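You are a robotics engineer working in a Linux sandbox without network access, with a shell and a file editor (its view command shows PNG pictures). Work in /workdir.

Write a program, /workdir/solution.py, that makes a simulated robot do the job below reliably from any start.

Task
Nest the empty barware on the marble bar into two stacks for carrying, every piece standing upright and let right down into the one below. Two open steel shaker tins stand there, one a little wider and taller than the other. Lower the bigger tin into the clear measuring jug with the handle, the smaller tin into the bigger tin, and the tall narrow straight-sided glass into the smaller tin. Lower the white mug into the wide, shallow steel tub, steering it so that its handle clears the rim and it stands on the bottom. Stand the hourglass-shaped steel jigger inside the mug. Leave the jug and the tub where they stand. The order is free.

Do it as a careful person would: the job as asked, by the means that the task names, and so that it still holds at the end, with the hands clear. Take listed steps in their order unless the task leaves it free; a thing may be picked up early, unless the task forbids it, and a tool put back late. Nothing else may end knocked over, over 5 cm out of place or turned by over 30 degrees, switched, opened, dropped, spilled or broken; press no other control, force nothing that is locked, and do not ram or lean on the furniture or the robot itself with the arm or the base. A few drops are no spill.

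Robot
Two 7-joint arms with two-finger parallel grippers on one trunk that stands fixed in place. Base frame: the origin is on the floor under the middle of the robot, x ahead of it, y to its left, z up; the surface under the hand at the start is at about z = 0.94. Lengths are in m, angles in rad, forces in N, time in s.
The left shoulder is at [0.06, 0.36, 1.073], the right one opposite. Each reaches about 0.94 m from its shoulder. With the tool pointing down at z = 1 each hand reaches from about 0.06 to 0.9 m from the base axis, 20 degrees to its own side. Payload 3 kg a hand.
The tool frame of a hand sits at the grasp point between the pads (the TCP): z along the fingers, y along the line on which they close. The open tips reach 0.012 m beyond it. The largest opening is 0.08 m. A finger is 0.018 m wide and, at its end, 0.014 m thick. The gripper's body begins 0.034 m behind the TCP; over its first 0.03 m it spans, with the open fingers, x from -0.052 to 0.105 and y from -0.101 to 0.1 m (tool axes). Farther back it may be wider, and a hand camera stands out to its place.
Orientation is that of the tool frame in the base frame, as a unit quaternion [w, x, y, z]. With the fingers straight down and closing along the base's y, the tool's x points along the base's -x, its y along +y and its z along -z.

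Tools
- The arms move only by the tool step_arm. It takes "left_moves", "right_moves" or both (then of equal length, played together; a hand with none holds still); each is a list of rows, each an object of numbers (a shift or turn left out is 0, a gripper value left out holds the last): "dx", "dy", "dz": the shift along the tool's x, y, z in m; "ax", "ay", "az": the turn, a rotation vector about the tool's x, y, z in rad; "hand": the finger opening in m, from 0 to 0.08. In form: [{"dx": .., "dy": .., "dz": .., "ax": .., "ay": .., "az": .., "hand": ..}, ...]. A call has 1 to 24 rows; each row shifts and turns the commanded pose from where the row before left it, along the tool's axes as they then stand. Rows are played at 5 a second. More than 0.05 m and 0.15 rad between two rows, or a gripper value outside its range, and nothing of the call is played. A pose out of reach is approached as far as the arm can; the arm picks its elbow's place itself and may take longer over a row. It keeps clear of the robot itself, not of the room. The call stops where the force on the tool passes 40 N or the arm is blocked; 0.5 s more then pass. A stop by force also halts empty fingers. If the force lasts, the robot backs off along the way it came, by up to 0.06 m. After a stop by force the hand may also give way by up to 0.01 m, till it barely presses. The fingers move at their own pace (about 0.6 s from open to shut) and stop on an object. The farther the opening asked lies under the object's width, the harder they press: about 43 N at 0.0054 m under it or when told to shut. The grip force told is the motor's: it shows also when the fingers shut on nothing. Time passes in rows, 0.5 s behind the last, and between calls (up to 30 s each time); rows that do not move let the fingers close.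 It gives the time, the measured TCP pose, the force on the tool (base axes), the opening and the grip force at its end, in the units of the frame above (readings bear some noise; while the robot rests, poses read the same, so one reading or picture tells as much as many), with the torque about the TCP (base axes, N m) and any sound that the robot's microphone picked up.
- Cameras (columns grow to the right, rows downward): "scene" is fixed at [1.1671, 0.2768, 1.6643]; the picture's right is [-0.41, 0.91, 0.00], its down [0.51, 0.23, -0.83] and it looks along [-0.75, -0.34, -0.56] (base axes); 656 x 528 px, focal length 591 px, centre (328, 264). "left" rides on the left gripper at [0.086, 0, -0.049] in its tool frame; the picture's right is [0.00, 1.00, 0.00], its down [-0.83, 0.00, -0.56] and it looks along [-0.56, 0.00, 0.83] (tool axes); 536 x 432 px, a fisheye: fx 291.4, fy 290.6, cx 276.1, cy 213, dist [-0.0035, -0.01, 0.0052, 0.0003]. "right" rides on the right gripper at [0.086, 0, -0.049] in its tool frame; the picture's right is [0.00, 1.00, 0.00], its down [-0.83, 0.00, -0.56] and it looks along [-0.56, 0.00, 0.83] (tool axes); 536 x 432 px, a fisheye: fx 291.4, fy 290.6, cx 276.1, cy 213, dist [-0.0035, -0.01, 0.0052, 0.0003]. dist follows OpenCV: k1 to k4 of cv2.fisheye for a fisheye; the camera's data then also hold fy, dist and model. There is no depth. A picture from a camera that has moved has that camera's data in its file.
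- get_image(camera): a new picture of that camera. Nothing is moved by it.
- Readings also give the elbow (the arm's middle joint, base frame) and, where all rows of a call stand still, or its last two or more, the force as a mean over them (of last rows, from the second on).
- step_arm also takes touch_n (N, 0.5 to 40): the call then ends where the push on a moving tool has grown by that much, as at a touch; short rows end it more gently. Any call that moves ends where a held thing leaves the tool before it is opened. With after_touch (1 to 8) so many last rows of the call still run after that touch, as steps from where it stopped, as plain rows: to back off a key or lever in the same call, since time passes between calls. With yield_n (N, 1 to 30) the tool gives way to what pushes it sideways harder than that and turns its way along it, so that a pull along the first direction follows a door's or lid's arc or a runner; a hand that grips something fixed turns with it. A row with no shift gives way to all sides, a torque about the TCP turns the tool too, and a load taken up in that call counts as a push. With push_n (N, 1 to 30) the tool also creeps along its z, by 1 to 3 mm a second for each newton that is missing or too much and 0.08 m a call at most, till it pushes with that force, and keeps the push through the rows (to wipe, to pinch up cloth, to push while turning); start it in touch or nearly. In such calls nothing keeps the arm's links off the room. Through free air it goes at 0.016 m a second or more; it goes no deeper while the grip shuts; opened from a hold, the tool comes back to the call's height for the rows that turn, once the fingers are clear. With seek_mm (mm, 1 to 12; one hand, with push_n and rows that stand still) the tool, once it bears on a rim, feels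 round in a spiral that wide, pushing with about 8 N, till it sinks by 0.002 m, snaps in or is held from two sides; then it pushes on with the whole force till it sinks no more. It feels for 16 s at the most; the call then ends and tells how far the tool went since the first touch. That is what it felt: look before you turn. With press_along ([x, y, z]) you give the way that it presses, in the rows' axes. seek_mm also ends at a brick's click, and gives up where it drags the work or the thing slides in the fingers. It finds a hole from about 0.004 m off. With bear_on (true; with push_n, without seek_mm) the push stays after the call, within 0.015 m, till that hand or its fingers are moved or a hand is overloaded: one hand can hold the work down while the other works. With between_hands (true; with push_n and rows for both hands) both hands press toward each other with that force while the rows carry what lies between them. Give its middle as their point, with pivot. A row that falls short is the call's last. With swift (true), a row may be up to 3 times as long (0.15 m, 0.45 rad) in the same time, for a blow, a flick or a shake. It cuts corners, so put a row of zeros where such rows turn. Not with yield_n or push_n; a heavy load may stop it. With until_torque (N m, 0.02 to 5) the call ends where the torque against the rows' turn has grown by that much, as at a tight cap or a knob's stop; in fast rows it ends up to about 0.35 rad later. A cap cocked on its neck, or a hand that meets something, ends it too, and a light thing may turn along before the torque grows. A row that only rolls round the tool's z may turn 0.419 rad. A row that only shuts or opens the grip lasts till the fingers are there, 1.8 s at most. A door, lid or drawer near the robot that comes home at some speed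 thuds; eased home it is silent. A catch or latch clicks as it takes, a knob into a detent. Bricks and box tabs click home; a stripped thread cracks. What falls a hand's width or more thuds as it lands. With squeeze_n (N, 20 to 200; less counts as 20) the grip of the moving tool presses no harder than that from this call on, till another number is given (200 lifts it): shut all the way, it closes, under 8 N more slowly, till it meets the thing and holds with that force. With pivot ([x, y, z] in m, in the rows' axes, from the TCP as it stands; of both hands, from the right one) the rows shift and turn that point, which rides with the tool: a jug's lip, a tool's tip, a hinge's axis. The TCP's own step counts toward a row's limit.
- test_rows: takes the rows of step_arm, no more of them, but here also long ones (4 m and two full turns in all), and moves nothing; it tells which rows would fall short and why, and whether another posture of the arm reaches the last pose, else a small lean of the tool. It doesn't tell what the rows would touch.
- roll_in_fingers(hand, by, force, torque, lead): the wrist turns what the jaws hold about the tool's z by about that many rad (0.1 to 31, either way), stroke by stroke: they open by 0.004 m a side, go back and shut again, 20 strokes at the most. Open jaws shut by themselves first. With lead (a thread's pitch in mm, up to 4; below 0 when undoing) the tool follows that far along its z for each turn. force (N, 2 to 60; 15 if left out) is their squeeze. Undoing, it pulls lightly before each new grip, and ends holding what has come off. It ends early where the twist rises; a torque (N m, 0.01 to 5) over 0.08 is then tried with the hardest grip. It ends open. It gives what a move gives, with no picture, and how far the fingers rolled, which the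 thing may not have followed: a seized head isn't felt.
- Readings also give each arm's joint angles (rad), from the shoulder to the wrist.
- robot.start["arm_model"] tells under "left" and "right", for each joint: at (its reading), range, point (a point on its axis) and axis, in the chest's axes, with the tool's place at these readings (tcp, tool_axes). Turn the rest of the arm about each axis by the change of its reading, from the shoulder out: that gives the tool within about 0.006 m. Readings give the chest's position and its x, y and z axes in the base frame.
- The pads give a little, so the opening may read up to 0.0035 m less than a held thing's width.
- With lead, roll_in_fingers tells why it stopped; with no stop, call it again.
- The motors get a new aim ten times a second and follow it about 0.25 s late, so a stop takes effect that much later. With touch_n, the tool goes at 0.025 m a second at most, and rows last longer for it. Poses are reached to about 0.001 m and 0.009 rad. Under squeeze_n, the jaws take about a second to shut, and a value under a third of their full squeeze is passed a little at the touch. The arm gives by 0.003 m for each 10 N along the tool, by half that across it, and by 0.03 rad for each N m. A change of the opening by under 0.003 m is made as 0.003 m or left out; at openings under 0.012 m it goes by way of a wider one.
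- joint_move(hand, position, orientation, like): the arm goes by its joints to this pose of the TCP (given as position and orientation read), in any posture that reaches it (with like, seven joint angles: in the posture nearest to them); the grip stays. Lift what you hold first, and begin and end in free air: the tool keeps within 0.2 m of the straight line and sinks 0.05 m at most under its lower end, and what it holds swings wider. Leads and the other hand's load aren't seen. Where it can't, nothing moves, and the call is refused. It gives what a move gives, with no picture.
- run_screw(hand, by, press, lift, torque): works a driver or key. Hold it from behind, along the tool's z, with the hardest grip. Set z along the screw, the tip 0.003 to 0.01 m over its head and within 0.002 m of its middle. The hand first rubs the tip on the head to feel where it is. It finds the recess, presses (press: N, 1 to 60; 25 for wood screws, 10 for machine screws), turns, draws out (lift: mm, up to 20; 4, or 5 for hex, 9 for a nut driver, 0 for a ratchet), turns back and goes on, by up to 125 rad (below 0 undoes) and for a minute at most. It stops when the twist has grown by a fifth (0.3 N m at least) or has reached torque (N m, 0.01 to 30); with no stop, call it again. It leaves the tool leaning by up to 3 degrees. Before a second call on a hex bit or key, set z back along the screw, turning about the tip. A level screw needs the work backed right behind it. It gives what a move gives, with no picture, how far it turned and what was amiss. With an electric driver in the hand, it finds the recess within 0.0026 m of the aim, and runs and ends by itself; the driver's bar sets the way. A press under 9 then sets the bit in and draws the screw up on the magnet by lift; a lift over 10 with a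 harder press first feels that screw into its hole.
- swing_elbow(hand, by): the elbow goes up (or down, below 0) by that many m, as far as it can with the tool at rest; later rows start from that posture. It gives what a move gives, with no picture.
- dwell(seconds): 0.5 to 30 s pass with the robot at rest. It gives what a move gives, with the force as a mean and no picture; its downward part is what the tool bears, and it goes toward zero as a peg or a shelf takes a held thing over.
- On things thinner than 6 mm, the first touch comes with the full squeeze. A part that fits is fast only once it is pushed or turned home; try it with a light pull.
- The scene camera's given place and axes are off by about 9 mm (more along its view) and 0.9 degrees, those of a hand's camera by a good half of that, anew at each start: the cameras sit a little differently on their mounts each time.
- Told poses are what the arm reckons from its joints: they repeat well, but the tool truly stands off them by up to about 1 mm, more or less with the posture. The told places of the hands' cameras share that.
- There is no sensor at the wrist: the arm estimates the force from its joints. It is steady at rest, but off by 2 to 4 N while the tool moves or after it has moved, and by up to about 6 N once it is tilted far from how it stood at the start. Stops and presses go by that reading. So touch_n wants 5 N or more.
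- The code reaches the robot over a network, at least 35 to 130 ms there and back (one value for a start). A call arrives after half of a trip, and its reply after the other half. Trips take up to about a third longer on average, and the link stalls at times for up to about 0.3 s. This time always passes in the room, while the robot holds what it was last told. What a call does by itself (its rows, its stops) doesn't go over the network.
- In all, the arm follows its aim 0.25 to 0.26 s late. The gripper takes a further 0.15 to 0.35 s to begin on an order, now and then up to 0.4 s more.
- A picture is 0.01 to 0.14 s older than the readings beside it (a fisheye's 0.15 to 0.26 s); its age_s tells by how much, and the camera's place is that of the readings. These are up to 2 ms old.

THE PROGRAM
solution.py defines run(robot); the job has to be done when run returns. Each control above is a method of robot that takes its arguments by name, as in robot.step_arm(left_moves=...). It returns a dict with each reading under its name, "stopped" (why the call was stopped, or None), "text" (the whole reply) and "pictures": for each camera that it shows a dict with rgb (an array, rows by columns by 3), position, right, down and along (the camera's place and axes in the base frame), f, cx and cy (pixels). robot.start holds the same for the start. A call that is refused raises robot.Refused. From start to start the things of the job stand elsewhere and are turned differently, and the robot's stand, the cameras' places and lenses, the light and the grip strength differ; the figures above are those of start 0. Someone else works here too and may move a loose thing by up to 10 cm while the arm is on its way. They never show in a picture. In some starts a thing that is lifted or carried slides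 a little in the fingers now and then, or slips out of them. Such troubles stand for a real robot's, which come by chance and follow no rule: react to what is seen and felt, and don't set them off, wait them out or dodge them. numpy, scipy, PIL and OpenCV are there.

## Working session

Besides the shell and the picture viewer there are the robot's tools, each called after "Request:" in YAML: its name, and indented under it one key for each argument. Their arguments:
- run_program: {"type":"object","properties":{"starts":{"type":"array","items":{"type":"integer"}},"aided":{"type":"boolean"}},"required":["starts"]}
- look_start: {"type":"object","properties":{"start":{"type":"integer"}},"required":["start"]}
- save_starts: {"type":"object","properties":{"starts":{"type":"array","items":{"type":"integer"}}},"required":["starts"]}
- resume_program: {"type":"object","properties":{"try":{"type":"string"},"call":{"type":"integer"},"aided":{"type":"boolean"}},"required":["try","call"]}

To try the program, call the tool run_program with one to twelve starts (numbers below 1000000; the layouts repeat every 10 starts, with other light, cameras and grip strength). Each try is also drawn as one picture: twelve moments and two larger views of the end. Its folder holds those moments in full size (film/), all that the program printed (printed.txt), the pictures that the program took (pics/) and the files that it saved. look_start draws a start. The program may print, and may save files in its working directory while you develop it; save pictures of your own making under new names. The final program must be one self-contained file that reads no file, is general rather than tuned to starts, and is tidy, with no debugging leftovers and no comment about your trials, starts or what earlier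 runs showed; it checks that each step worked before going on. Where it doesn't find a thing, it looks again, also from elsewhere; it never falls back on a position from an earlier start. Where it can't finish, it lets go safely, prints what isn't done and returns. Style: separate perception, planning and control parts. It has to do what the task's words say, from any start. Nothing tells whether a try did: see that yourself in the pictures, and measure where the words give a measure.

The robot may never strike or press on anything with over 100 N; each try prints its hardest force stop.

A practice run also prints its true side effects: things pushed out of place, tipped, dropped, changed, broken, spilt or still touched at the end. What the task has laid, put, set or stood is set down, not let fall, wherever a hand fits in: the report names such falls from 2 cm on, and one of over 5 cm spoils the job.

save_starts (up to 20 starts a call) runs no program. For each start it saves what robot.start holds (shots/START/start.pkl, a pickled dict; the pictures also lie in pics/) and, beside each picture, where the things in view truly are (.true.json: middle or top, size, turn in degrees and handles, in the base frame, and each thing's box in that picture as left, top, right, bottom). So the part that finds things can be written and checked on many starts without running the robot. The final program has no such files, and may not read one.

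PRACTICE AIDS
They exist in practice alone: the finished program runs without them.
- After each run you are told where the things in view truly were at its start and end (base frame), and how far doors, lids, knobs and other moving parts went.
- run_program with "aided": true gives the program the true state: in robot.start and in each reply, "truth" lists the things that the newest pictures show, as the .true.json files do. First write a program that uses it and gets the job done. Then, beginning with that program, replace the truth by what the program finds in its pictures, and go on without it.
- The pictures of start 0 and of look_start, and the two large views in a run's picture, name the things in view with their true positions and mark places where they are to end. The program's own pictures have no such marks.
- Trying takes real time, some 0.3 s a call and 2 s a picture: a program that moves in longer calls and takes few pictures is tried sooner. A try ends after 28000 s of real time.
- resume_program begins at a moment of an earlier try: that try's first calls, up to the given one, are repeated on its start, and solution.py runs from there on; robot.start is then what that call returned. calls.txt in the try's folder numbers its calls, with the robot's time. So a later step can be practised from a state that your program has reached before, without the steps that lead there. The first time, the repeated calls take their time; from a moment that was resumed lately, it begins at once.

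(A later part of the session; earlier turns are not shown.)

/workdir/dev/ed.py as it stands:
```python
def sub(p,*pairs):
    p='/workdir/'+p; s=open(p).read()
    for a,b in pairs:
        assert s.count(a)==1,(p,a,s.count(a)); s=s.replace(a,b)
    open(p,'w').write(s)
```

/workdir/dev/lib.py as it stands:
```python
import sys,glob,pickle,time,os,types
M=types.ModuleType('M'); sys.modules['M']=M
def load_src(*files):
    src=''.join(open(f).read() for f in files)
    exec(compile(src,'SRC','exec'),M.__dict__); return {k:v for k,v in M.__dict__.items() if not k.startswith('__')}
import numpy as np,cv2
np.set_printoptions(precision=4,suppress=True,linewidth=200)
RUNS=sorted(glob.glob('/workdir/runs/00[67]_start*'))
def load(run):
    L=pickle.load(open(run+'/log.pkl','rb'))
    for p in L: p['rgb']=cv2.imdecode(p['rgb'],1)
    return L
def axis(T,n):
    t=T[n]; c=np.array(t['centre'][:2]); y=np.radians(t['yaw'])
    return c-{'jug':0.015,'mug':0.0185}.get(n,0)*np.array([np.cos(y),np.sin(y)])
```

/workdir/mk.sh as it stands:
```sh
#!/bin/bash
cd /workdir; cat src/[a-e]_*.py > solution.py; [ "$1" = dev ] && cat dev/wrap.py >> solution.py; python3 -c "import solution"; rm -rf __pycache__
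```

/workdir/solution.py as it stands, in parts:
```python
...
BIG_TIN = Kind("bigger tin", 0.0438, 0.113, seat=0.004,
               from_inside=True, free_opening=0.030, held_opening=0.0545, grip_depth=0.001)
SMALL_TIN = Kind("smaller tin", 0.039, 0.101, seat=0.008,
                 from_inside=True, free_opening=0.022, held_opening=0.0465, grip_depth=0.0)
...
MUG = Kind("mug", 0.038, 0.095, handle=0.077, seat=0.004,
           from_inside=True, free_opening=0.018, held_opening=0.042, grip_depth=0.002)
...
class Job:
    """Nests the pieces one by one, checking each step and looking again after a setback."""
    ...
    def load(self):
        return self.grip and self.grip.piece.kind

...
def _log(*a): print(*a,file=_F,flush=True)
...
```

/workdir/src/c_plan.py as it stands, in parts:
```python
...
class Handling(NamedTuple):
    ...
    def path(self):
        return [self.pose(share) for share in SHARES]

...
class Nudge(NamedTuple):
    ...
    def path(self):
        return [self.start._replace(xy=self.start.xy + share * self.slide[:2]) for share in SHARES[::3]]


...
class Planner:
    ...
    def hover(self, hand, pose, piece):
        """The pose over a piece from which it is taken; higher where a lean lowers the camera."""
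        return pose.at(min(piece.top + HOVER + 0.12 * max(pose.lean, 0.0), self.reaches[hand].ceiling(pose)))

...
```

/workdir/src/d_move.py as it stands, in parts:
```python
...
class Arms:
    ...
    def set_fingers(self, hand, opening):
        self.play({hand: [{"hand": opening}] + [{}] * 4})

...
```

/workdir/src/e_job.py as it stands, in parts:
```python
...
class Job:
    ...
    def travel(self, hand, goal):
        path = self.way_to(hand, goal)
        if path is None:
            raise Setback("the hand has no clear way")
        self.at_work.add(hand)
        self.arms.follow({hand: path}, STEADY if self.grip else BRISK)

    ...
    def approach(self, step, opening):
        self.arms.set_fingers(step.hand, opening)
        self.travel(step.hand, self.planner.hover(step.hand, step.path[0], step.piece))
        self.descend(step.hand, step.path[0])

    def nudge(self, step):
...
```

Request:
run_program:
  starts: [60,61,62,63,64,65,66,69]
  aided: true

```text
start 60: the program ran to its end; ended at 462 s after 291 calls; force stops 0; side effects: jigger tipped; picture: runs/022_start60/film.png
truly, at the start (base frame, m): extra large spare shaker tin middle [0.418, 0.056, 0.997], turned 61.0 degrees; measuring jug middle [0.378, -0.126, 1.012], turned -173.0 degrees; shaker tin middle [0.735, -0.045, 0.99], turned -38.0 degrees; tall spoon glass middle [0.363, 0.288, 1.015], turned 15.0 degrees; mug middle [0.416, -0.284, 0.987], turned 54.0 degrees; steel ice tub middle [0.638, -0.282, 0.976], turned 166.0 degrees; steel jigger middle [0.658, 0.1, 0.992], turned -35.0 degrees
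truly, at the end (base frame, m): extra large spare shaker tin middle [0.394, -0.126, 1.001], turned 62.0 degrees; measuring jug middle [0.378, -0.126, 1.012], turned -173.0 degrees; shaker tin middle [0.395, -0.125, 0.999], turned -32.0 degrees; tall spoon glass middle [0.363, 0.288, 1.015], turned 15.0 degrees; mug middle [0.635, -0.287, 0.991], turned 5.0 degrees; steel ice tub middle [0.638, -0.282, 0.976], turned 166.0 degrees; steel jigger middle [0.368, 0.662, 0.97], turned -22.0 degrees; coaster middle [0.44, -0.58, 0.943], turned -78.0 degrees
truly, parts that move: white flip lid turns from 0 (shut) to 165 (open) degrees: -0 at the start, -0 to -0 on the way, -0 at the end; linen drawer slides from 0 (shut) to 330 (open) mm: 0 at the start, 0 to 0 on the way, 0 at the end
Cannot go on: stopped in row 12 (left hand): the held thing left the tool; the commanded pose is now the measured one
Not done: the jigger is not in the mug.
Not done: the tall glass is not in the smaller tin.

start 61: the program ran to its end; ended at 402 s after 253 calls; force stops 0; side effects: jigger tipped; jigger on the floor; jigger was dropped, not set down; picture: runs/022_start61/film.png
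truly, at the start (base frame, m): extra large spare shaker tin middle [0.232, 0.043, 0.997], turned 122.0 degrees; measuring jug middle [0.435, -0.072, 1.012], turned -101.0 degrees; shaker tin middle [0.617, 0.177, 0.99], turned -84.0 degrees; tall spoon glass middle [0.408, 0.422, 1.015], turned -160.0 degrees; mug middle [0.244, -0.377, 0.987], turned 35.0 degrees; steel ice tub middle [0.634, -0.158, 0.976], turned 148.0 degrees; steel jigger middle [0.513, 0.135, 0.992], turned -139.0 degrees
truly, at the end (base frame, m): extra large spare shaker tin middle [0.439, -0.058, 1.001], turned 136.0 degrees; measuring jug middle [0.435, -0.072, 1.012], turned -101.0 degrees; shaker tin middle [0.439, -0.057, 0.999], turned -120.0 degrees; tall spoon glass middle [0.408, 0.422, 1.015], turned -160.0 degrees; mug middle [0.635, -0.194, 0.991], turned 65.0 degrees; steel ice tub middle [0.636, -0.192, 0.976], turned 149.0 degrees; steel jigger middle [0.192, 0.733, 1.068], turned -10.0 degrees; coaster middle [0.39, -0.53, 0.943], turned -78.0 degrees; bar spoon middle [0.514, 0.518, 0.945], turned -86.0 degrees
truly, parts that move: white flip lid turns from 0 (shut) to 165 (open) degrees: -0 at the start, -0 to -0 on the way, -0 at the end; coaster drawer slides from 0 (shut) to 330 (open) mm: 0 at the start, 0 to 0 on the way, 0 at the end
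Cannot go on: stopped in row 13 (left hand): the held thing left the tool; the commanded pose is now the measured one
Not done: the jigger is not in the mug.
Not done: the tall glass is not in the smaller tin.

start 62: the program ran to its end; ended at 528 s after 307 calls; force stops 0; side effects: none; picture: runs/022_start62/film.png
truly, at the start (base frame, m): extra large spare shaker tin middle [0.505, -0.014, 0.997], turned -160.0 degrees; measuring jug middle [0.351, 0.039, 1.012], turned -89.0 degrees; shaker tin middle [0.642, 0.289, 0.99], turned -106.0 degrees; tall spoon glass middle [0.47, 0.275, 1.015], turned -142.0 degrees; mug middle [0.399, -0.205, 0.987], turned 58.0 degrees; steel ice tub middle [0.623, -0.216, 0.976], turned -174.0 degrees; steel jigger middle [0.656, -0.078, 0.992], turned -97.0 degrees
truly, at the end (base frame, m): extra large spare shaker tin middle [0.351, 0.052, 1.001], turned -129.0 degrees; measuring jug middle [0.351, 0.039, 1.012], turned -89.0 degrees; shaker tin middle [0.352, 0.053, 0.999], turned -146.0 degrees; tall spoon glass middle [0.47, 0.275, 1.015], turned -142.0 degrees; mug middle [0.622, -0.218, 0.991], turned 49.0 degrees; steel ice tub middle [0.623, -0.216, 0.976], turned -174.0 degrees; steel jigger middle [0.608, -0.231, 1.003], turned -105.0 degrees; coaster middle [0.49, -0.43, 0.943], turned -78.0 degrees
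truly, parts that move: white flip lid turns from 0 (shut) to 165 (open) degrees: -0 at the start, -0 to -0 on the way, -0 at the end
Not done: the tall glass is not in the smaller tin.

start 63: the program ran to its end; ended at 404 s after 239 calls; force stops 0; side effects: jigger tipped; picture: runs/022_start63/film.png
truly, at the start (base frame, m): extra large spare shaker tin middle [0.533, 0.157, 0.997], turned -84.0 degrees; measuring jug middle [0.507, -0.098, 1.012], turned -20.0 degrees; shaker tin middle [0.719, 0.262, 0.99], turned 84.0 degrees; tall spoon glass middle [0.366, 0.135, 1.015], turned 84.0 degrees; mug middle [0.325, -0.276, 0.987], turned 180.0 degrees; steel ice tub middle [0.717, -0.272, 0.976], turned 6.0 degrees; steel jigger middle [0.779, 0.106, 0.992], turned 70.0 degrees; steel pourer middle [0.977, 0.103, 1.257], turned -88.0 degrees
truly, at the end (base frame, m): extra large spare shaker tin middle [0.494, -0.092, 1.001], turned -107.0 degrees; measuring jug middle [0.507, -0.098, 1.012], turned -19.0 degrees; shaker tin middle [0.494, -0.092, 0.999], turned 46.0 degrees; tall spoon glass middle [0.366, 0.135, 1.015], turned 84.0 degrees; mug middle [0.721, -0.271, 0.991], turned 171.0 degrees; steel ice tub middle [0.717, -0.272, 0.976], turned 6.0 degrees; steel jigger middle [0.638, 0.061, 0.978], turned -118.0 degrees; steel ice tongs middle [0.66, -0.506, 0.951], turned -82.0 degrees; steel pourer middle [0.977, 0.103, 1.257], turned -88.0 degrees; steel screw cap middle [0.968, 0.008, 1.104], turned -90.0 degrees; coaster middle [0.49, -0.53, 0.943], turned -78.0 degrees; white flip lid middle [0.983, -0.047, 1.123], turned to -0.0 degrees (shut 0.0, open 165.0); gin bottle middle [0.977, 0.103, 1.087], turned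 -88.0 degrees; lemon juice bottle middle [0.968, 0.008, 1.025], turned -90.0 degrees; mixing glass middle [0.78, -0.681, 1.007], turned -90.0 degrees; grenadine bottle middle [0.984, -0.047, 1.03], turned -65.0 degrees
truly, parts that move: white flip lid turns from 0 (shut) to 165 (open) degrees: -0 at the start, -0 to -0 on the way, -0 at the end; coaster drawer slides from 0 (shut) to 330 (open) mm: 0 at the start, 0 to 0 on the way, 0 at the end
Cannot go on: stopped in row 4 (left hand): the held thing left the tool; the commanded pose is now the measured one
Not done: the jigger is not in the mug.
Not done: the tall glass is not in the smaller tin.

start 64: the program ran to its end; ended at 340 s after 193 calls; force stops 0; side effects: jigger tipped; picture: runs/022_start64/film.png
truly, at the start (base frame, m): extra large spare shaker tin middle [0.309, 0.047, 0.997], turned -24.0 degrees; measuring jug middle [0.406, -0.193, 1.012], turned -96.0 degrees; shaker tin middle [0.685, -0.108, 0.99], turned 97.0 degrees; tall spoon glass middle [0.266, 0.211, 1.015], turned -148.0 degrees; mug middle [0.242, -0.288, 0.987], turned 19.0 degrees; steel ice tub middle [0.593, -0.278, 0.976], turned 1.0 degrees; steel jigger middle [0.577, -0.139, 0.992], turned -75.0 degrees; steel ice tongs middle [0.56, -0.522, 0.951], turned -82.0 degrees
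truly, at the end (base frame, m): extra large spare shaker tin middle [0.408, -0.177, 1.001], turned -55.0 degrees; measuring jug middle [0.406, -0.193, 1.012], turned -96.0 degrees; shaker tin middle [0.407, -0.177, 0.999], turned 102.0 degrees; tall spoon glass middle [0.266, 0.211, 1.015], turned -148.0 degrees; mug middle [0.593, -0.275, 0.991], turned 2.0 degrees; steel ice tub middle [0.594, -0.279, 0.976], turned 1.0 degrees; steel jigger middle [0.516, 0.06, 0.973], turned 160.0 degrees; steel pourer middle [0.877, 0.103, 1.257], turned -88.0 degrees; steel ice tongs middle [0.56, -0.522, 0.951], turned -82.0 degrees; coaster middle [0.39, -0.53, 0.943], turned -78.0 degrees
truly, parts that move: white flip lid turns from 0 (shut) to 165 (open) degrees: -0 at the start, -0 to -0 on the way, -0 at the end; coaster drawer slides from 0 (shut) to 330 (open) mm: 0 at the start, 0 to 0 on the way, 0 at the end
Cannot go on: stopped in row 4 (left hand): the held thing left the tool; the commanded pose is now the measured one
Not done: the jigger is not in the mug.
Not done: the tall glass is not in the smaller tin.

start 65: the program ran to its end; ended at 637 s after 390 calls; force stops 0; side effects: jigger tipped; picture: runs/022_start65/film.png
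truly, at the start (base frame, m): extra large spare shaker tin middle [0.339, 0.169, 0.997], turned 157.0 degrees; measuring jug middle [0.401, -0.134, 1.012], turned -26.0 degrees; shaker tin middle [0.653, -0.02, 0.99], turned 86.0 degrees; tall spoon glass middle [0.388, 0.304, 1.015], turned -108.0 degrees; mug middle [0.424, -0.309, 0.987], turned 129.0 degrees; steel ice tub middle [0.675, -0.326, 0.976], turned 173.0 degrees; steel jigger middle [0.677, -0.133, 0.992], turned -84.0 degrees; bar spoon middle [0.565, 0.368, 0.945], turned -86.0 degrees
truly, at the end (base frame, m): extra large spare shaker tin middle [0.388, -0.128, 1.001], turned 130.0 degrees; measuring jug middle [0.401, -0.134, 1.012], turned -26.0 degrees; shaker tin middle [0.388, -0.128, 0.999], turned 92.0 degrees; tall spoon glass middle [0.388, 0.304, 1.015], turned -108.0 degrees; mug middle [0.676, -0.327, 0.991], turned 127.0 degrees; steel ice tub middle [0.675, -0.326, 0.976], turned 173.0 degrees; steel jigger middle [0.358, -0.049, 0.961], turned -95.0 degrees; coaster middle [0.44, -0.68, 0.943], turned -78.0 degrees; kitchen scale tare button middle [0.394, 0.865, 0.959], slid to -0.0 (shut 0.0, open 0.002)
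truly, parts that move: white flip lid turns from 0 (shut) to 165 (open) degrees: -0 at the start, -0 to -0 on the way, -0 at the end; kitchen scale tare button slides from 0 (shut) to 2 (open) mm: -0 at the start, -0 to -0 on the way, -0 at the end
jigger: neither hand can get at it as it lies; looking again
Not done: the jigger is not in the mug.
Not done: the tall glass is not in the smaller tin.

start 66: the program ran to its end; ended at 415 s after 247 calls; force stops 0; side effects: jigger tipped; picture: runs/022_start66/film.png
truly, at the start (base frame, m): extra large spare shaker tin middle [0.386, 0.397, 0.997], turned -121.0 degrees; measuring jug middle [0.306, 0.099, 1.012], turned 135.0 degrees; shaker tin middle [0.578, 0.243, 0.99], turned -107.0 degrees; tall spoon glass middle [0.401, 0.277, 1.015], turned -105.0 degrees; mug middle [0.284, -0.224, 0.987], turned -82.0 degrees; steel ice tub middle [0.642, -0.154, 0.976], turned 162.0 degrees; steel jigger middle [0.599, 0.036, 0.992], turned 175.0 degrees; bar spoon middle [0.515, 0.518, 0.945], turned -86.0 degrees
truly, at the end (base frame, m): extra large spare shaker tin middle [0.314, 0.086, 1.001], turned -96.0 degrees; measuring jug middle [0.306, 0.099, 1.012], turned 135.0 degrees; shaker tin middle [0.314, 0.085, 0.999], turned -134.0 degrees; tall spoon glass middle [0.401, 0.277, 1.015], turned -105.0 degrees; mug middle [0.642, -0.154, 0.991], turned -97.0 degrees; steel ice tub middle [0.642, -0.154, 0.976], turned 162.0 degrees; steel jigger middle [0.297, -0.297, 0.962], turned 131.0 degrees; steel ice tongs middle [0.559, -0.388, 0.951], turned -82.0 degrees; coaster middle [0.39, -0.53, 0.943], turned -78.0 degrees
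truly, parts that move: white flip lid turns from 0 (shut) to 165 (open) degrees: -0 at the start, -0 to -0 on the way, -0 at the end; coaster drawer slides from 0 (shut) to 330 (open) mm: 0 at the start, 0 to 0 on the way, 0 at the end
Cannot go on: stopped in row 4 (right hand): the held thing left the tool; the commanded pose is now the measured one
Not done: the jigger is not in the mug.
Not done: the tall glass is not in the smaller tin.

start 69: the program ran to its end; ended at 1111 s after 696 calls; force stops 0; side effects: jigger tipped; picture: runs/022_start69/film.png
truly, at the start (base frame, m): extra large spare shaker tin middle [0.484, 0.147, 0.997], turned 109.0 degrees; measuring jug middle [0.424, -0.214, 1.012], turned 64.0 degrees; shaker tin middle [0.66, -0.182, 0.99], turned 88.0 degrees; tall spoon glass middle [0.579, 0.361, 1.015], turned 68.0 degrees; mug middle [0.422, -0.415, 0.987], turned -130.0 degrees; steel ice tub middle [0.836, -0.419, 0.976], turned -37.0 degrees; steel jigger middle [0.786, 0.019, 0.992], turned 160.0 degrees
truly, at the end (base frame, m): extra large spare shaker tin middle [0.415, -0.227, 1.001], turned 79.0 degrees; measuring jug middle [0.424, -0.214, 1.012], turned 64.0 degrees; shaker tin middle [0.415, -0.226, 0.999], turned 93.0 degrees; tall spoon glass middle [0.579, 0.361, 1.015], turned 68.0 degrees; mug middle [0.839, -0.419, 0.991], turned 171.0 degrees; steel ice tub middle [0.836, -0.419, 0.976], turned -37.0 degrees; steel jigger middle [0.496, -0.214, 0.962], turned -179.0 degrees; coaster middle [0.54, -0.58, 0.943], turned -78.0 degrees
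truly, parts that move: white flip lid turns from 0 (shut) to 165 (open) degrees: -0 at the start, -0 to -0 on the way, -0 at the end
jigger: neither hand can get at it as it lies; looking again
jigger: neither hand can get at it as it lies; looking again
jigger: neither hand can get at it as it lies; looking again
jigger: neither hand can get at it as it lies; looking again
jigger: neither hand can get at it as it lies; looking again
jigger: neither hand can get at it as it lies; looking again
jigger: neither hand can get at it as it lies; looking again
jigger: neither hand can get at it as it lies; looking again
jigger: neither hand can get at it as it lies; looking again
jigger: neither hand can get at it as it lies; looking again
Not done: the jigger is not in the mug.
Not done: the tall glass is not in the smaller tin.
```

```bash
cd /workdir; for s in 60 61 63 64 66; do echo == $s; grep -E 'TOPPLED|WEDGE|NUDGE|FALLEN|SETBACK|LEFT|RECOV|nudge|held thing left' runs/022_start$s/trace.txt | cut -c1-200; done
```

```text
== 60
 188.3 r  23 [0.6122, 0.1168, 1.2187] w 0.027 F [1.9, -1.8, 2.4] elb 1.30 rt 6 held jigger off [43.8  4.2] dz -168.7 tilt 29 stopped in row 11 (right hand): the held thing left the tool; the commanded
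SETBACK stopped in row 11 (right hand): the held thing left the tool; the commanded pose is now the measured one
   FALLEN jigger views 18 pic 48 [0.72 1.02] (array([0.682, 0.081]), 351) ([0.681, 0.081, 0.962], 89)
NUDGE left [0.309 0.075] [-79.  27.] [ 0.041 -0.089  0.   ]
 278.5 l nudge/approach/set_fingers 5 [0.3214, 0.049, 0.9676] w 0.0217 F [0.7, 0.0, 2.0] elb 1.40 rt 7  
 283.1 l nudge/approach/travel 20 [0.3094, 0.075, 1.0762] w 0.0217 F [0.1, 1.5, 0.3] elb 1.35 rt 12  
 283.8 l nudge/approach/descend/lower 1 [0.3085, 0.0753, 1.0761] w 0.0217 F [-0.7, 1.7, 0.3] elb 1.35 rt 2  
 288.5 l nudge/approach/descend/lower 14 [0.3088, 0.0746, 0.9837] w 0.0217 F [-0.9, 1.4, -0.3] elb 1.38 rt 12  stopped in row 14 (left hand): the force on the tool changed by as much as was asked; the
SETBACK the hand met something on its way down
   FALLEN jigger views 18 pic 66 [0.48 0.51] NONE ([0.307, 0.622, 1.295], 94)
   FALLEN jigger views 2 pic 68 [0.42] NONE ([0.335, 0.134, 1.203], 94)
   FALLEN jigger views 18 pic 86 [0.27 0.27] NONE ([0.306, 0.624, 1.293], 95)
   FALLEN jigger views 2 pic 88 [0.4] NONE ([0.336, 0.133, 1.202], 94)
 462.5 l work/survey/sweep 12 [0.3039, 0.5925, 1.2982] w 0.0 F [-0.5, 0.3, 2.1] elb 1.38 rt 8  stopped in row 12 (left hand): the held thing left the tool; the commanded pose is now the measured one
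== 61
 188.8 r  24 [0.514, 0.1372, 1.1501] w 0.0331 F [-0.1, -0.1, 0.2] elb 1.33 rt 3 held jigger off [ 30.  -83.2] dz -126.1 tilt 89 stopped in row 5 (right hand): the held thing left the tool; the command
SETBACK stopped in row 5 (right hand): the held thing left the tool; the commanded pose is now the measured one
   FALLEN jigger views 18 pic 48 [0.74 0.8 ] (array([0.541, 0.064]), 291) ([0.542, 0.062, 0.962], 89)
NUDGE left [0.615 0.084] [-101.    0.] [ 0.01  -0.097  0.   ]
 278.9 l nudge/approach/set_fingers 5 [0.6584, 0.0599, 0.9679] w 0.0405 F [-0.5, 1.8, 1.1] elb 1.32 rt 4  
 283.6 l nudge/approach/travel 21 [0.6145, 0.0846, 1.0195] w 0.0404 F [0.9, 1.2, 0.9] elb 1.36 rt 10  
 284.4 l nudge/approach/descend/lower 1 [0.6145, 0.0829, 1.0193] w 0.0404 F [0.4, 0.6, 0.0] elb 1.36 rt 2  
 286.9 l nudge/approach/descend/lower 7 [0.6152, 0.0849, 0.971] w 0.0404 F [-0.1, 1.0, -0.8] elb 1.35 rt 5  
 291.3 l nudge 13 [0.6243, -0.0136, 0.9705] w 0.0404 F [0.8, 2.4, 0.2] elb 1.31 rt 7  
WEDGED [ 0.621 -0.034] tub {'name': 'steel jigger', 'centre': [0.323, 0.659, 1.264], 'size': [0.046, 0.045, 0.104], 'yaw': -38.0, 'tilt': 116, 'foot_top_z': [1.215, 1.313]}
   FALLEN jigger views 18 pic 67 [0.42 0.47] NONE ([0.321, 0.657, 1.265], 118)
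   FALLEN jigger views 2 pic 69 [0.3] NONE ([0.321, 0.657, 1.265], 119)
 401.7 l survey/sweep 13 [0.3019, 0.6213, 1.3] w 0.0 F [0.1, 0.4, 1.2] elb 1.37 rt 7  stopped in row 13 (left hand): the held thing left the tool; the commanded pose is now the measured one
== 63
SETBACK the bigger tin is not seen where it was
RECOVER the bigger tin is not seen where it was
TOPPLED jigger -82 {'name': 'steel jigger', 'centre': [0.685, 0.125, 0.962], 'size': [0.046, 0.045, 0.104], 'yaw': -175.0, 'tilt': 89, 'foot_top_z': [0.938, 0.987]}
   FALLEN jigger views 18 pic 70 [0.74 0.85] (array([0.688, 0.126]), 271) ([0.685, 0.125, 0.962], 89)
NUDGE left [0.697 0.002] [-119.   27.] [-0.088 -0.043  0.   ]
 378.0 l nudge/approach/set_fingers 5 [0.6731, -0.0106, 0.9673] w 0.0215 F [-0.4, 0.6, -1.2] elb 1.27 rt 5  
 381.8 l nudge/approach/travel 16 [0.6974, 0.0025, 1.0689] w 0.0215 F [1.3, 1.6, -0.7] elb 1.27 rt 9  
 382.6 l nudge/approach/travel 1 [0.6973, 0.0023, 1.076] w 0.0215 F [0.1, 1.7, -1.4] elb 1.27 rt 2  
 383.4 l nudge/approach/descend/lower 1 [0.6972, 0.0022, 1.0759] w 0.0215 F [0.2, 1.7, -1.1] elb 1.27 rt 2  
 388.0 l nudge/approach/descend/lower 14 [0.6969, 0.0012, 0.99] w 0.0215 F [-0.5, 1.0, -0.8] elb 1.26 rt 8  stopped in row 13 (left hand): the force on the tool changed by as much as was asked; the co
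SETBACK the hand met something on its way down
 404.0 l survey/sweep 4 [0.6498, 0.08, 1.2505] w 0.0 F [-1.1, 0.8, 0.1] elb 1.34 rt 4  stopped in row 4 (left hand): the held thing left the tool; the commanded pose is now the measured one
== 64
TOPPLED jigger -81 {'name': 'steel jigger', 'centre': [0.687, -0.024, 0.962], 'size': [0.046, 0.045, 0.104], 'yaw': 10.0, 'tilt': 89, 'foot_top_z': [0.934, 0.99]}
   FALLEN jigger views 18 pic 49 [0.78 0.88] (array([ 0.69 , -0.021]), 292) ([0.687, -0.024, 0.962], 89)
NUDGE left [ 0.577 -0.033] [-112.    0.] [ 0.004 -0.098  0.   ]
 298.3 l nudge/approach/set_fingers 5 [0.5369, -0.0617, 0.9682] w 0.0393 F [-0.6, 0.5, 0.0] elb 1.33 rt 5  
 303.8 l nudge/approach/travel 24 [0.5778, -0.0323, 1.0961] w 0.0387 F [0.2, 0.6, -0.4] elb 1.35 rt 13  
 304.8 l nudge/approach/travel 2 [0.5772, -0.0325, 1.0194] w 0.0387 F [0.0, 0.7, 0.1] elb 1.34 rt 2  
 305.7 l nudge/approach/descend/lower 1 [0.578, -0.0325, 1.0203] w 0.0387 F [-0.5, 1.2, -1.2] elb 1.34 rt 1  
 308.3 l nudge/approach/descend/lower 7 [0.5766, -0.0327, 0.9715] w 0.0387 F [-0.3, 1.2, 1.2] elb 1.33 rt 4  
 312.8 l nudge 13 [0.5799, -0.1298, 0.9701] w 0.0387 F [0.4, 1.3, 0.6] elb 1.28 rt 11  
WEDGED [ 0.588 -0.15 ] tub {'name': 'steel jigger', 'centre': [0.342, 0.647, 1.287], 'size': [0.046, 0.045, 0.104], 'yaw': 144.0, 'tilt': 96, 'foot_top_z': [1.255, 1.32]}
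 340.1 l survey/sweep 4 [0.4994, 0.2012, 1.2806] w 0.0297 F [0.5, 0.9, 0.5] elb 1.40 rt 4  stopped in row 4 (left hand): the held thing left the tool; the commanded pose is now the measured one
== 66
TOPPLED jigger -34 {'name': 'steel jigger', 'centre': [0.587, 0.115, 0.962], 'size': [0.046, 0.045, 0.104], 'yaw': -122.0, 'tilt': 89, 'foot_top_z': [0.929, 0.995]}
   FALLEN jigger views 18 pic 49 [0.76 0.82] (array([0.587, 0.114]), 326) ([0.587, 0.115, 0.962], 89)
NUDGE right [ 0.426 -0.067] [ 9. 27.] [ 0.09  -0.039  0.   ]
 303.8 r nudge/approach/set_fingers 5 [0.4515, -0.0792, 0.9678] w 0.0216 F [1.0, 0.4, 0.6] elb 1.33 rt 3  
 307.8 r nudge/approach/travel 17 [0.4255, -0.0673, 1.0765] w 0.0216 F [1.4, -0.3, -1.3] elb 1.37 rt 7  
 308.6 r nudge/approach/descend/lower 1 [0.4266, -0.0669, 1.0768] w 0.0216 F [0.9, -0.3, -2.0] elb 1.37 rt 1  
 313.2 r nudge/approach/descend/lower 14 [0.4257, -0.0672, 0.9848] w 0.0216 F [2.4, -0.4, -1.8] elb 1.39 rt 11  stopped in row 13 (right hand): the force on the tool changed by as much as was asked; t
SETBACK the hand met something on its way down
   FALLEN jigger views 18 pic 67 [0.3  0.25] NONE ([0.303, -0.624, 1.291], 91)
   FALLEN jigger views 2 pic 69 [0.35] NONE ([0.369, -0.048, 1.201], 90)
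 414.7 l survey/sweep 4 [0.3806, 0.2397, 1.2802] w 0.0221 F [0.6, 0.0, 2.0] elb 1.40 rt 4  stopped in row 4 (right hand): the held thing left the tool; the commanded pose is now the measured one
```

View /workdir/runs/022_start64/film.png

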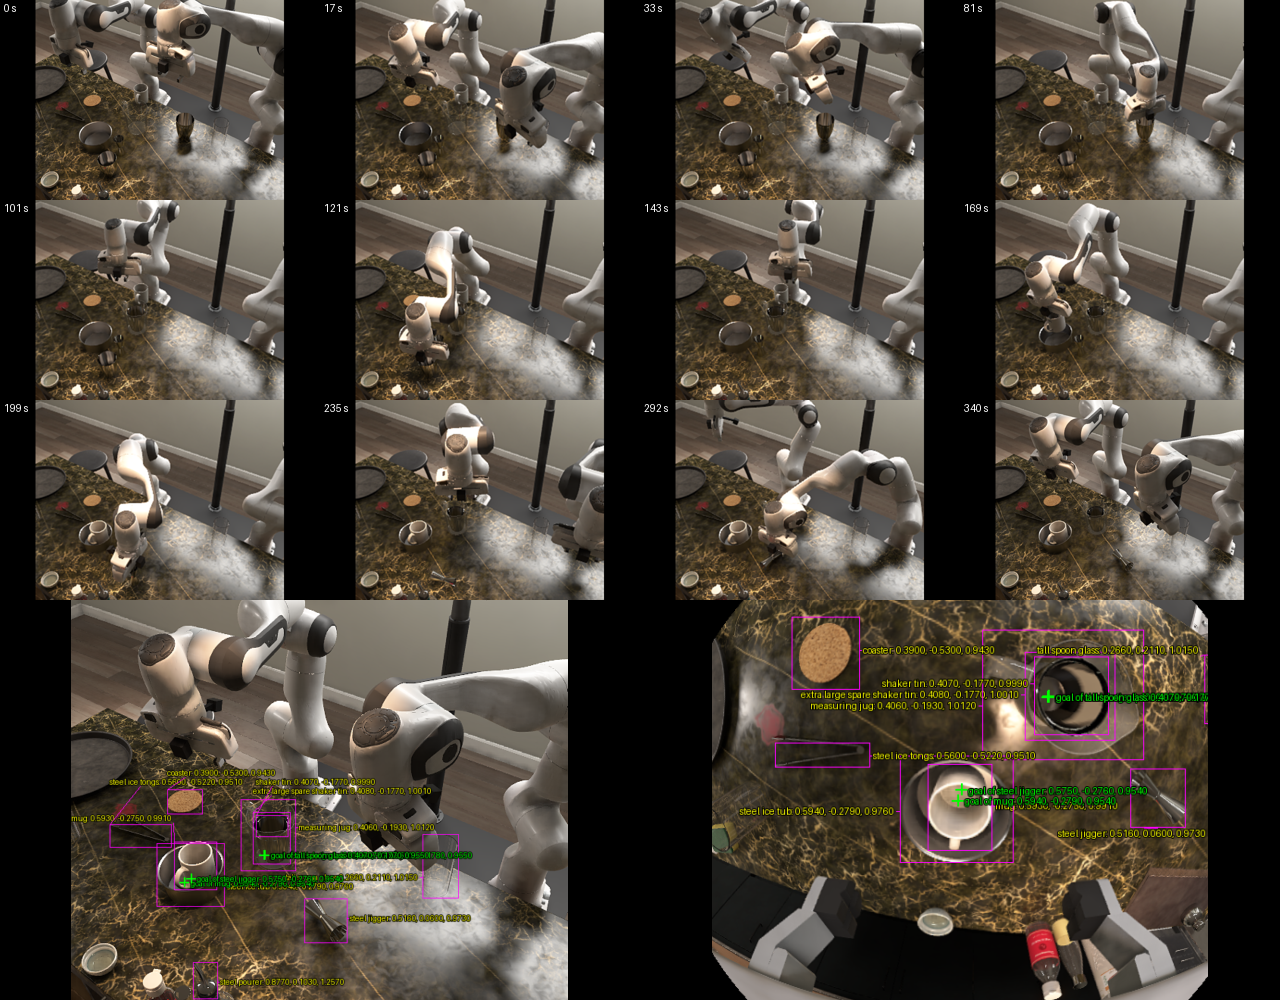

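```bash
cd /workdir && for s in 62 65 69; do echo == $s; grep -E 'TOPPLED|WEDGE|NUDGE|FALLEN|SETBACK|LEFT|RECOV|nudge |held thing left|test ' runs/022_start$s/trace.txt | cut -c1-230 | head -18; done
```

```text
== 62
SETBACK the arm fell short
   FALLEN jigger views 18 pic 48 [0.88 0.75] (array([ 0.704, -0.005]), 120) ([0.703, -0.006, 0.962], 89)
NUDGE left [0.579 0.053] [-166.   27.] [-0.098  0.003  0.   ]
SETBACK the hand met something on its way down
   FALLEN jigger views 18 pic 66 [0.53 0.78] (array([0.56 , 0.048]), 263) ([0.56, 0.047, 0.961], 89)
   FALLEN jigger views 18 pic 84 [0.71 0.84] (array([0.56 , 0.049]), 263) ([0.56, 0.047, 0.961], 89)
   FALLEN jigger views 2 pic 86 [0.87] (array([0.66 , 0.099]), 263) ([0.66, 0.098, 0.961], 89)
LEFT jigger left Fallen [0.66  0.099] yaw -97 lean -0 ([0.66, 0.098, 0.961], 89)
LEFT jigger left Piece [0.669 0.173] yaw -97 lean 48 ([0.667, 0.171, 0.992], 0)
== 65
   test ['right_moves'] right hand would fall short: row 10, 11 (row 10: joint 7 at its end (1 is at the shoulder); short by 0.018 m and 0.192 rad; another posture of the arm reaches the last pose)
TOPPLED jigger 99 {'name': 'steel jigger', 'centre': [0.632, -0.06, 0.962], 'size': [0.046, 0.045, 0.104], 'yaw': -169.0, 'tilt': 89, 'foot_top_z': [0.93, 0.995]}
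   FALLEN jigger views 18 pic 49 [0.8 0.8] (array([ 0.633, -0.061]), 105) ([0.632, -0.06, 0.962], 89)
NUDGE left [0.374 0.095] [-100.    0.] [ 0.009 -0.098  0.   ]
 302.2 l nudge 13 [0.3823, -0.0019, 0.9712] w 0.0 F [-1.0, 0.8, 0.2] elb 1.39 rt 9  
WEDGED [ 0.378 -0.023] jug {'name': 'steel jigger', 'centre': [0.358, -0.049, 0.961], 'size': [0.046, 0.045, 0.104], 'yaw': -95.0, 'tilt': 89, 'foot_top_z': [0.933, 0.99]}
   FALLEN jigger views 18 pic 68 [0.65 0.61] (array([ 0.357, -0.05 ]), 166) ([0.358, -0.049, 0.961], 89)
   FALLEN jigger views 18 pic 86 [0.52 0.57] NONE ([0.358, -0.049, 0.961], 89)
   FALLEN jigger views 2 pic 88 [0.57] NONE ([0.358, -0.049, 0.961], 89)
   FALLEN jigger views 18 pic 106 [0.66 0.67] (array([ 0.356, -0.052]), 345) ([0.358, -0.049, 0.961], 89)
RECOVER neither hand can get at it as it lies
   FALLEN jigger views 2 pic 108 [0.51] NONE ([0.358, -0.049, 0.961], 89)
   FALLEN jigger views 18 pic 126 [0.6  0.61] NONE ([0.358, -0.049, 0.961], 89)
   FALLEN jigger views 2 pic 128 [0.52] NONE ([0.358, -0.049, 0.961], 89)
   FALLEN jigger views 18 pic 146 [0.55 0.59] NONE ([0.358, -0.049, 0.961], 89)
   FALLEN jigger views 2 pic 148 [0.5] NONE ([0.358, -0.049, 0.961], 89)
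== 69
TOPPLED jigger -124 {'name': 'steel jigger', 'centre': [0.704, -0.038, 0.962], 'size': [0.046, 0.045, 0.104], 'yaw': 145.0, 'tilt': 89, 'foot_top_z': [0.932, 0.992]}
   FALLEN jigger views 18 pic 49 [0.68 0.8 ] (array([ 0.705, -0.037]), 231) ([0.704, -0.038, 0.962], 89)
NUDGE right [ 0.647 -0.192] [166.  27.] [-0.097 -0.012  0.   ]
 320.2 r nudge 13 [0.5501, -0.2037, 0.9715] w 0.0 F [-1.0, -0.5, -1.4] elb 1.36 rt 12  
WEDGED [ 0.531 -0.213] jug {'name': 'steel jigger', 'centre': [0.496, -0.214, 0.962], 'size': [0.046, 0.045, 0.104], 'yaw': -179.0, 'tilt': 89, 'foot_top_z': [0.938, 0.986]}
   FALLEN jigger views 18 pic 68 [0.63 0.69] (array([ 0.496, -0.213]), 268) ([0.496, -0.214, 0.962], 89)
   FALLEN jigger views 18 pic 86 [0.65 0.64] (array([ 0.5  , -0.213]), 86) ([0.496, -0.214, 0.962], 89)
RECOVER neither hand can get at it as it lies
   FALLEN jigger views 2 pic 88 [0.18] NONE ([0.496, -0.214, 0.962], 89)
   FALLEN jigger views 18 pic 106 [0.62 0.64] (array([ 0.502, -0.212]), 274) ([0.496, -0.214, 0.962], 89)
RECOVER neither hand can get at it as it lies
   FALLEN jigger views 2 pic 108 [0.18] NONE ([0.496, -0.214, 0.962], 89)
   FALLEN jigger views 18 pic 126 [0.63 0.71] (array([ 0.496, -0.212]), 269) ([0.496, -0.214, 0.962], 89)
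RECOVER neither hand can get at it as it lies
   FALLEN jigger views 2 pic 128 [0.16] NONE ([0.496, -0.214, 0.962], 89)
   FALLEN jigger views 18 pic 146 [0.66 0.64] (array([ 0.501, -0.213]), 87) ([0.496, -0.214, 0.962], 89)
RECOVER neither hand can get at it as it lies
   FALLEN jigger views 2 pic 148 [0.19] NONE ([0.496, -0.214, 0.962], 89)
```

```bash
cd /workdir && python3 - <<'EOF'
import sys; sys.path.insert(0,'dev')
from ed import sub
sub('src/e_job.py',("""        self.arms.set_fingers(step.hand, opening)
        self.travel(step.hand, self.planner.hover(step.hand, step.path[0], step.piece))
""","""        self.travel(step.hand, self.planner.hover(step.hand, step.path[0], step.piece))
        self.arms.set_fingers(step.hand, opening)
"""))
EOF
sed -n 180,188p runs/020_start107/calls.txt | cut -c1-160; grep -n -E 'sweep|survey' runs/019_start64/trace.txt | head -3;  grep -n -A3 'FALLEN jigger' runs/019_start64/trace.txt | cut -c1-150| head -5; ls runs | grep -v _start; ls runs | cut -c1-3 | uniq | tr '\n' ' '; cat dev/t_right.py
```

```text
180 304.3 s step_arm
181 305.4 s dwell
182 305.5 s get_image
183 305.6 s get_image
184 307.5 s step_arm
185 308.6 s dwell
186 308.6 s get_image
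187 308.7 s get_image
188 310.9 s step_arm
78: 226.8 l work/survey/clear_for 11 [0.3011, 0.6193, 1.3033] w 0.0798 F [0.9, 0.5, 0.2] elb 1.36 rt 17  
91:   FALLEN jigger views 18 pic 50 [0.44 0.49] NONE ([0.647, -0.186, 0.962], 89)
92-END real 1106 sim 262 lowest elbow 1.257 {'step_arm': 626, 'dwell': 140, 'get_image': 223, 'test_rows': 50}
002 003 004 005 006 007 008 009 010 011 012 013 015 017 019 020 021 022 from lib import *
globals().update(load_src('../src/a_head.py','../src/b_see.py','../src/c_plan.py','util.py'))
S=pickle.load(open('stock.pkl','rb')); st=pickle.load(open('../shots/0/start.pkl','rb'))
R={h:Reach(st['arm_model'][h],st['chest position']) for h in HANDS}
rng=np.random.default_rng(0); C=Counter(); TT=[]
for name,(P,cl) in S.items():
    B=BareBar.__new__(BareBar); B.grid=Grid.over_bar(0.004); B.clearance=cl; B.far_edge=B.grid.xy()[(cl==0).mean(1)<0.7,0,0].max()
    run=glob.glob('/workdir/runs/0*_start%s/trace.txt'%name)[-1]; tr=open(run).read(); import re
    for n,hold in (('jigger','mug'),('glass','jug')):
        a=np.array(re.search(r'SEE bar %s .*?\[(.*?)\]'%n,tr).group(1).split(),float); b=P[hold][1]; k=KN[n]
        for it in range(int(sys.argv[1])):
            pcs={KN[m]:Piece(KN[m],*v[1:]) for m,v in P.items() if m not in('jigger','glass')}
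            while 1:
                f=Fallen(k,a+(b-a)*rng.uniform(0,0.6)+rng.normal(0,0.07,2),turn=rng.uniform(0,6.28))
                if f.beyond((crests(pcs.values())[:,:2]-f.xy)@[1,1j]).min()>0 and min(distance(f.xy,p.xy) for p in pcs.values())>0.08 and B.room(f.xy)>0.03 and f.xy[0]<B.far_edge-0.12: break
            d=rng.choice([-1,1])*0.003*heading(f.turn+np.pi/2)
            for _ in range(int(rng.exponential(15))):
                g=f.moved((*d,0))
                if g.beyond((crests(pcs.values())[:,:2]-g.xy)@[1,1j]).min()>0 and B.room(g.xy)>0.03 and g.xy[0]<B.far_edge-0.14: f=g
            pcs[k]=f; t=time.time(); r=next(Planner(R,pcs,B).rightings(f),None); TT.append(time.time()-t)
            key='none' if r is None else type(r[0]).__name__[0]+str(len(r))
            C[n,key]+=1
            if r is None and len(sys.argv)>2: print(name,n,f.xy,round(np.degrees(f.turn)),'edge %.2f t %.1f'%(B.far_edge,TT[-1]),'mid gap %.3f'%distance(crests(list(pcs.values())[:-1])[:,:2],f.xy).min(),'mouth gap %.3f'%distance(crests(list(pcs.values())[:-1])[:,:2],f.axis(k.height)[:2]).min())
print(sorted(C.items()),'time mean %.1f max %.1f'%(np.mean(TT),max(TT)))
```

Request:
save_starts:
  starts: [107,64,65,69]

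```text
shots/107: start.pkl, pics/000_scene.true.json, pics/000_right.true.json, pics/000_left.true.json
shots/64: start.pkl, pics/000_scene.true.json, pics/000_right.true.json, pics/000_left.true.json
shots/65: start.pkl, pics/000_scene.true.json, pics/000_right.true.json, pics/000_left.true.json
shots/69: start.pkl, pics/000_scene.true.json, pics/000_right.true.json, pics/000_left.true.json
```

```bash
cd /workdir && cat > dev/resume.py <<'EOF'

import os,re
_run2=run
def run(robot):
    n=re.search(r'start(\d+)',os.getcwd()).group(1); st=pickle.load(open('/workdir/shots/%s/start.pkl'%n,'rb'))
    for k,v in st.items():
        if k not in robot.start or 'joint angles' in k: robot.start[k]=v
    _run2(robot)
_ts=take_stock
def take_stock(views,nested): return _ts(views,set(nested)|{BIG_TIN,SMALL_TIN,MUG})
_nu=Job.nudge
def _n(self,s): _log('NUDGE',s.hand,np.round(s.start.xy,3),np.degrees([s.start.yaw,s.start.lean]).round(),s.slide.round(3),'turn',round(np.degrees(s.piece.turn))); return _nu(self,s)
Job.nudge=_n
MOST_ATTEMPTS=5
EOF
./mk.sh dev; cat dev/resume.py >> solution.py; python3 -B -c "import solution"; tail -3 runs/019_start64/calls.txt
```

```text
164 258.3 s get_image
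165 258.5 s get_image
166 262.3 s step_arm
```

Request:
resume_program:
  try: "020_start107"
  call: 184
  aided: true

```text
start 107: the program ran to its end; ended at 645 s after 208 calls; force stops 0; side effects: none; picture: runs/024_start107/film.png
truly, at the start (base frame, m): extra large spare shaker tin middle [0.384, 0.38, 0.997], turned -103.0 degrees; measuring jug middle [0.463, -0.002, 1.012], turned 146.0 degrees; shaker tin middle [0.649, 0.074, 0.99], turned -2.0 degrees; tall spoon glass middle [0.365, 0.169, 1.015], turned -20.0 degrees; mug middle [0.395, -0.33, 0.987], turned 58.0 degrees; steel ice tub middle [0.78, -0.179, 0.976], turned 29.0 degrees; steel jigger middle [0.63, -0.055, 0.992], turned 78.0 degrees
truly, at the end (base frame, m): extra large spare shaker tin middle [0.475, -0.011, 1.001], turned -147.0 degrees; measuring jug middle [0.463, -0.002, 1.012], turned 146.0 degrees; shaker tin middle [0.475, -0.01, 0.999], turned -18.0 degrees; tall spoon glass middle [0.475, -0.01, 1.043], turned -30.0 degrees; mug middle [0.779, -0.182, 0.991], turned 70.0 degrees; steel ice tub middle [0.78, -0.179, 0.976], turned 29.0 degrees; steel jigger middle [0.772, -0.198, 1.003], turned 51.0 degrees; coaster middle [0.49, -0.53, 0.943], turned -78.0 degrees
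truly, parts that move: white flip lid turns from 0 (shut) to 165 (open) degrees: -0 at the start, -0 to -0 on the way, -0 at the end
jigger: the jigger is not seen as it was let go; looking again
jigger: stopped in row 13 (left hand): the arm was blocked (upper arm on something outside); the commanded pose is now the measured one; looking again
Both stacks are nested.
```

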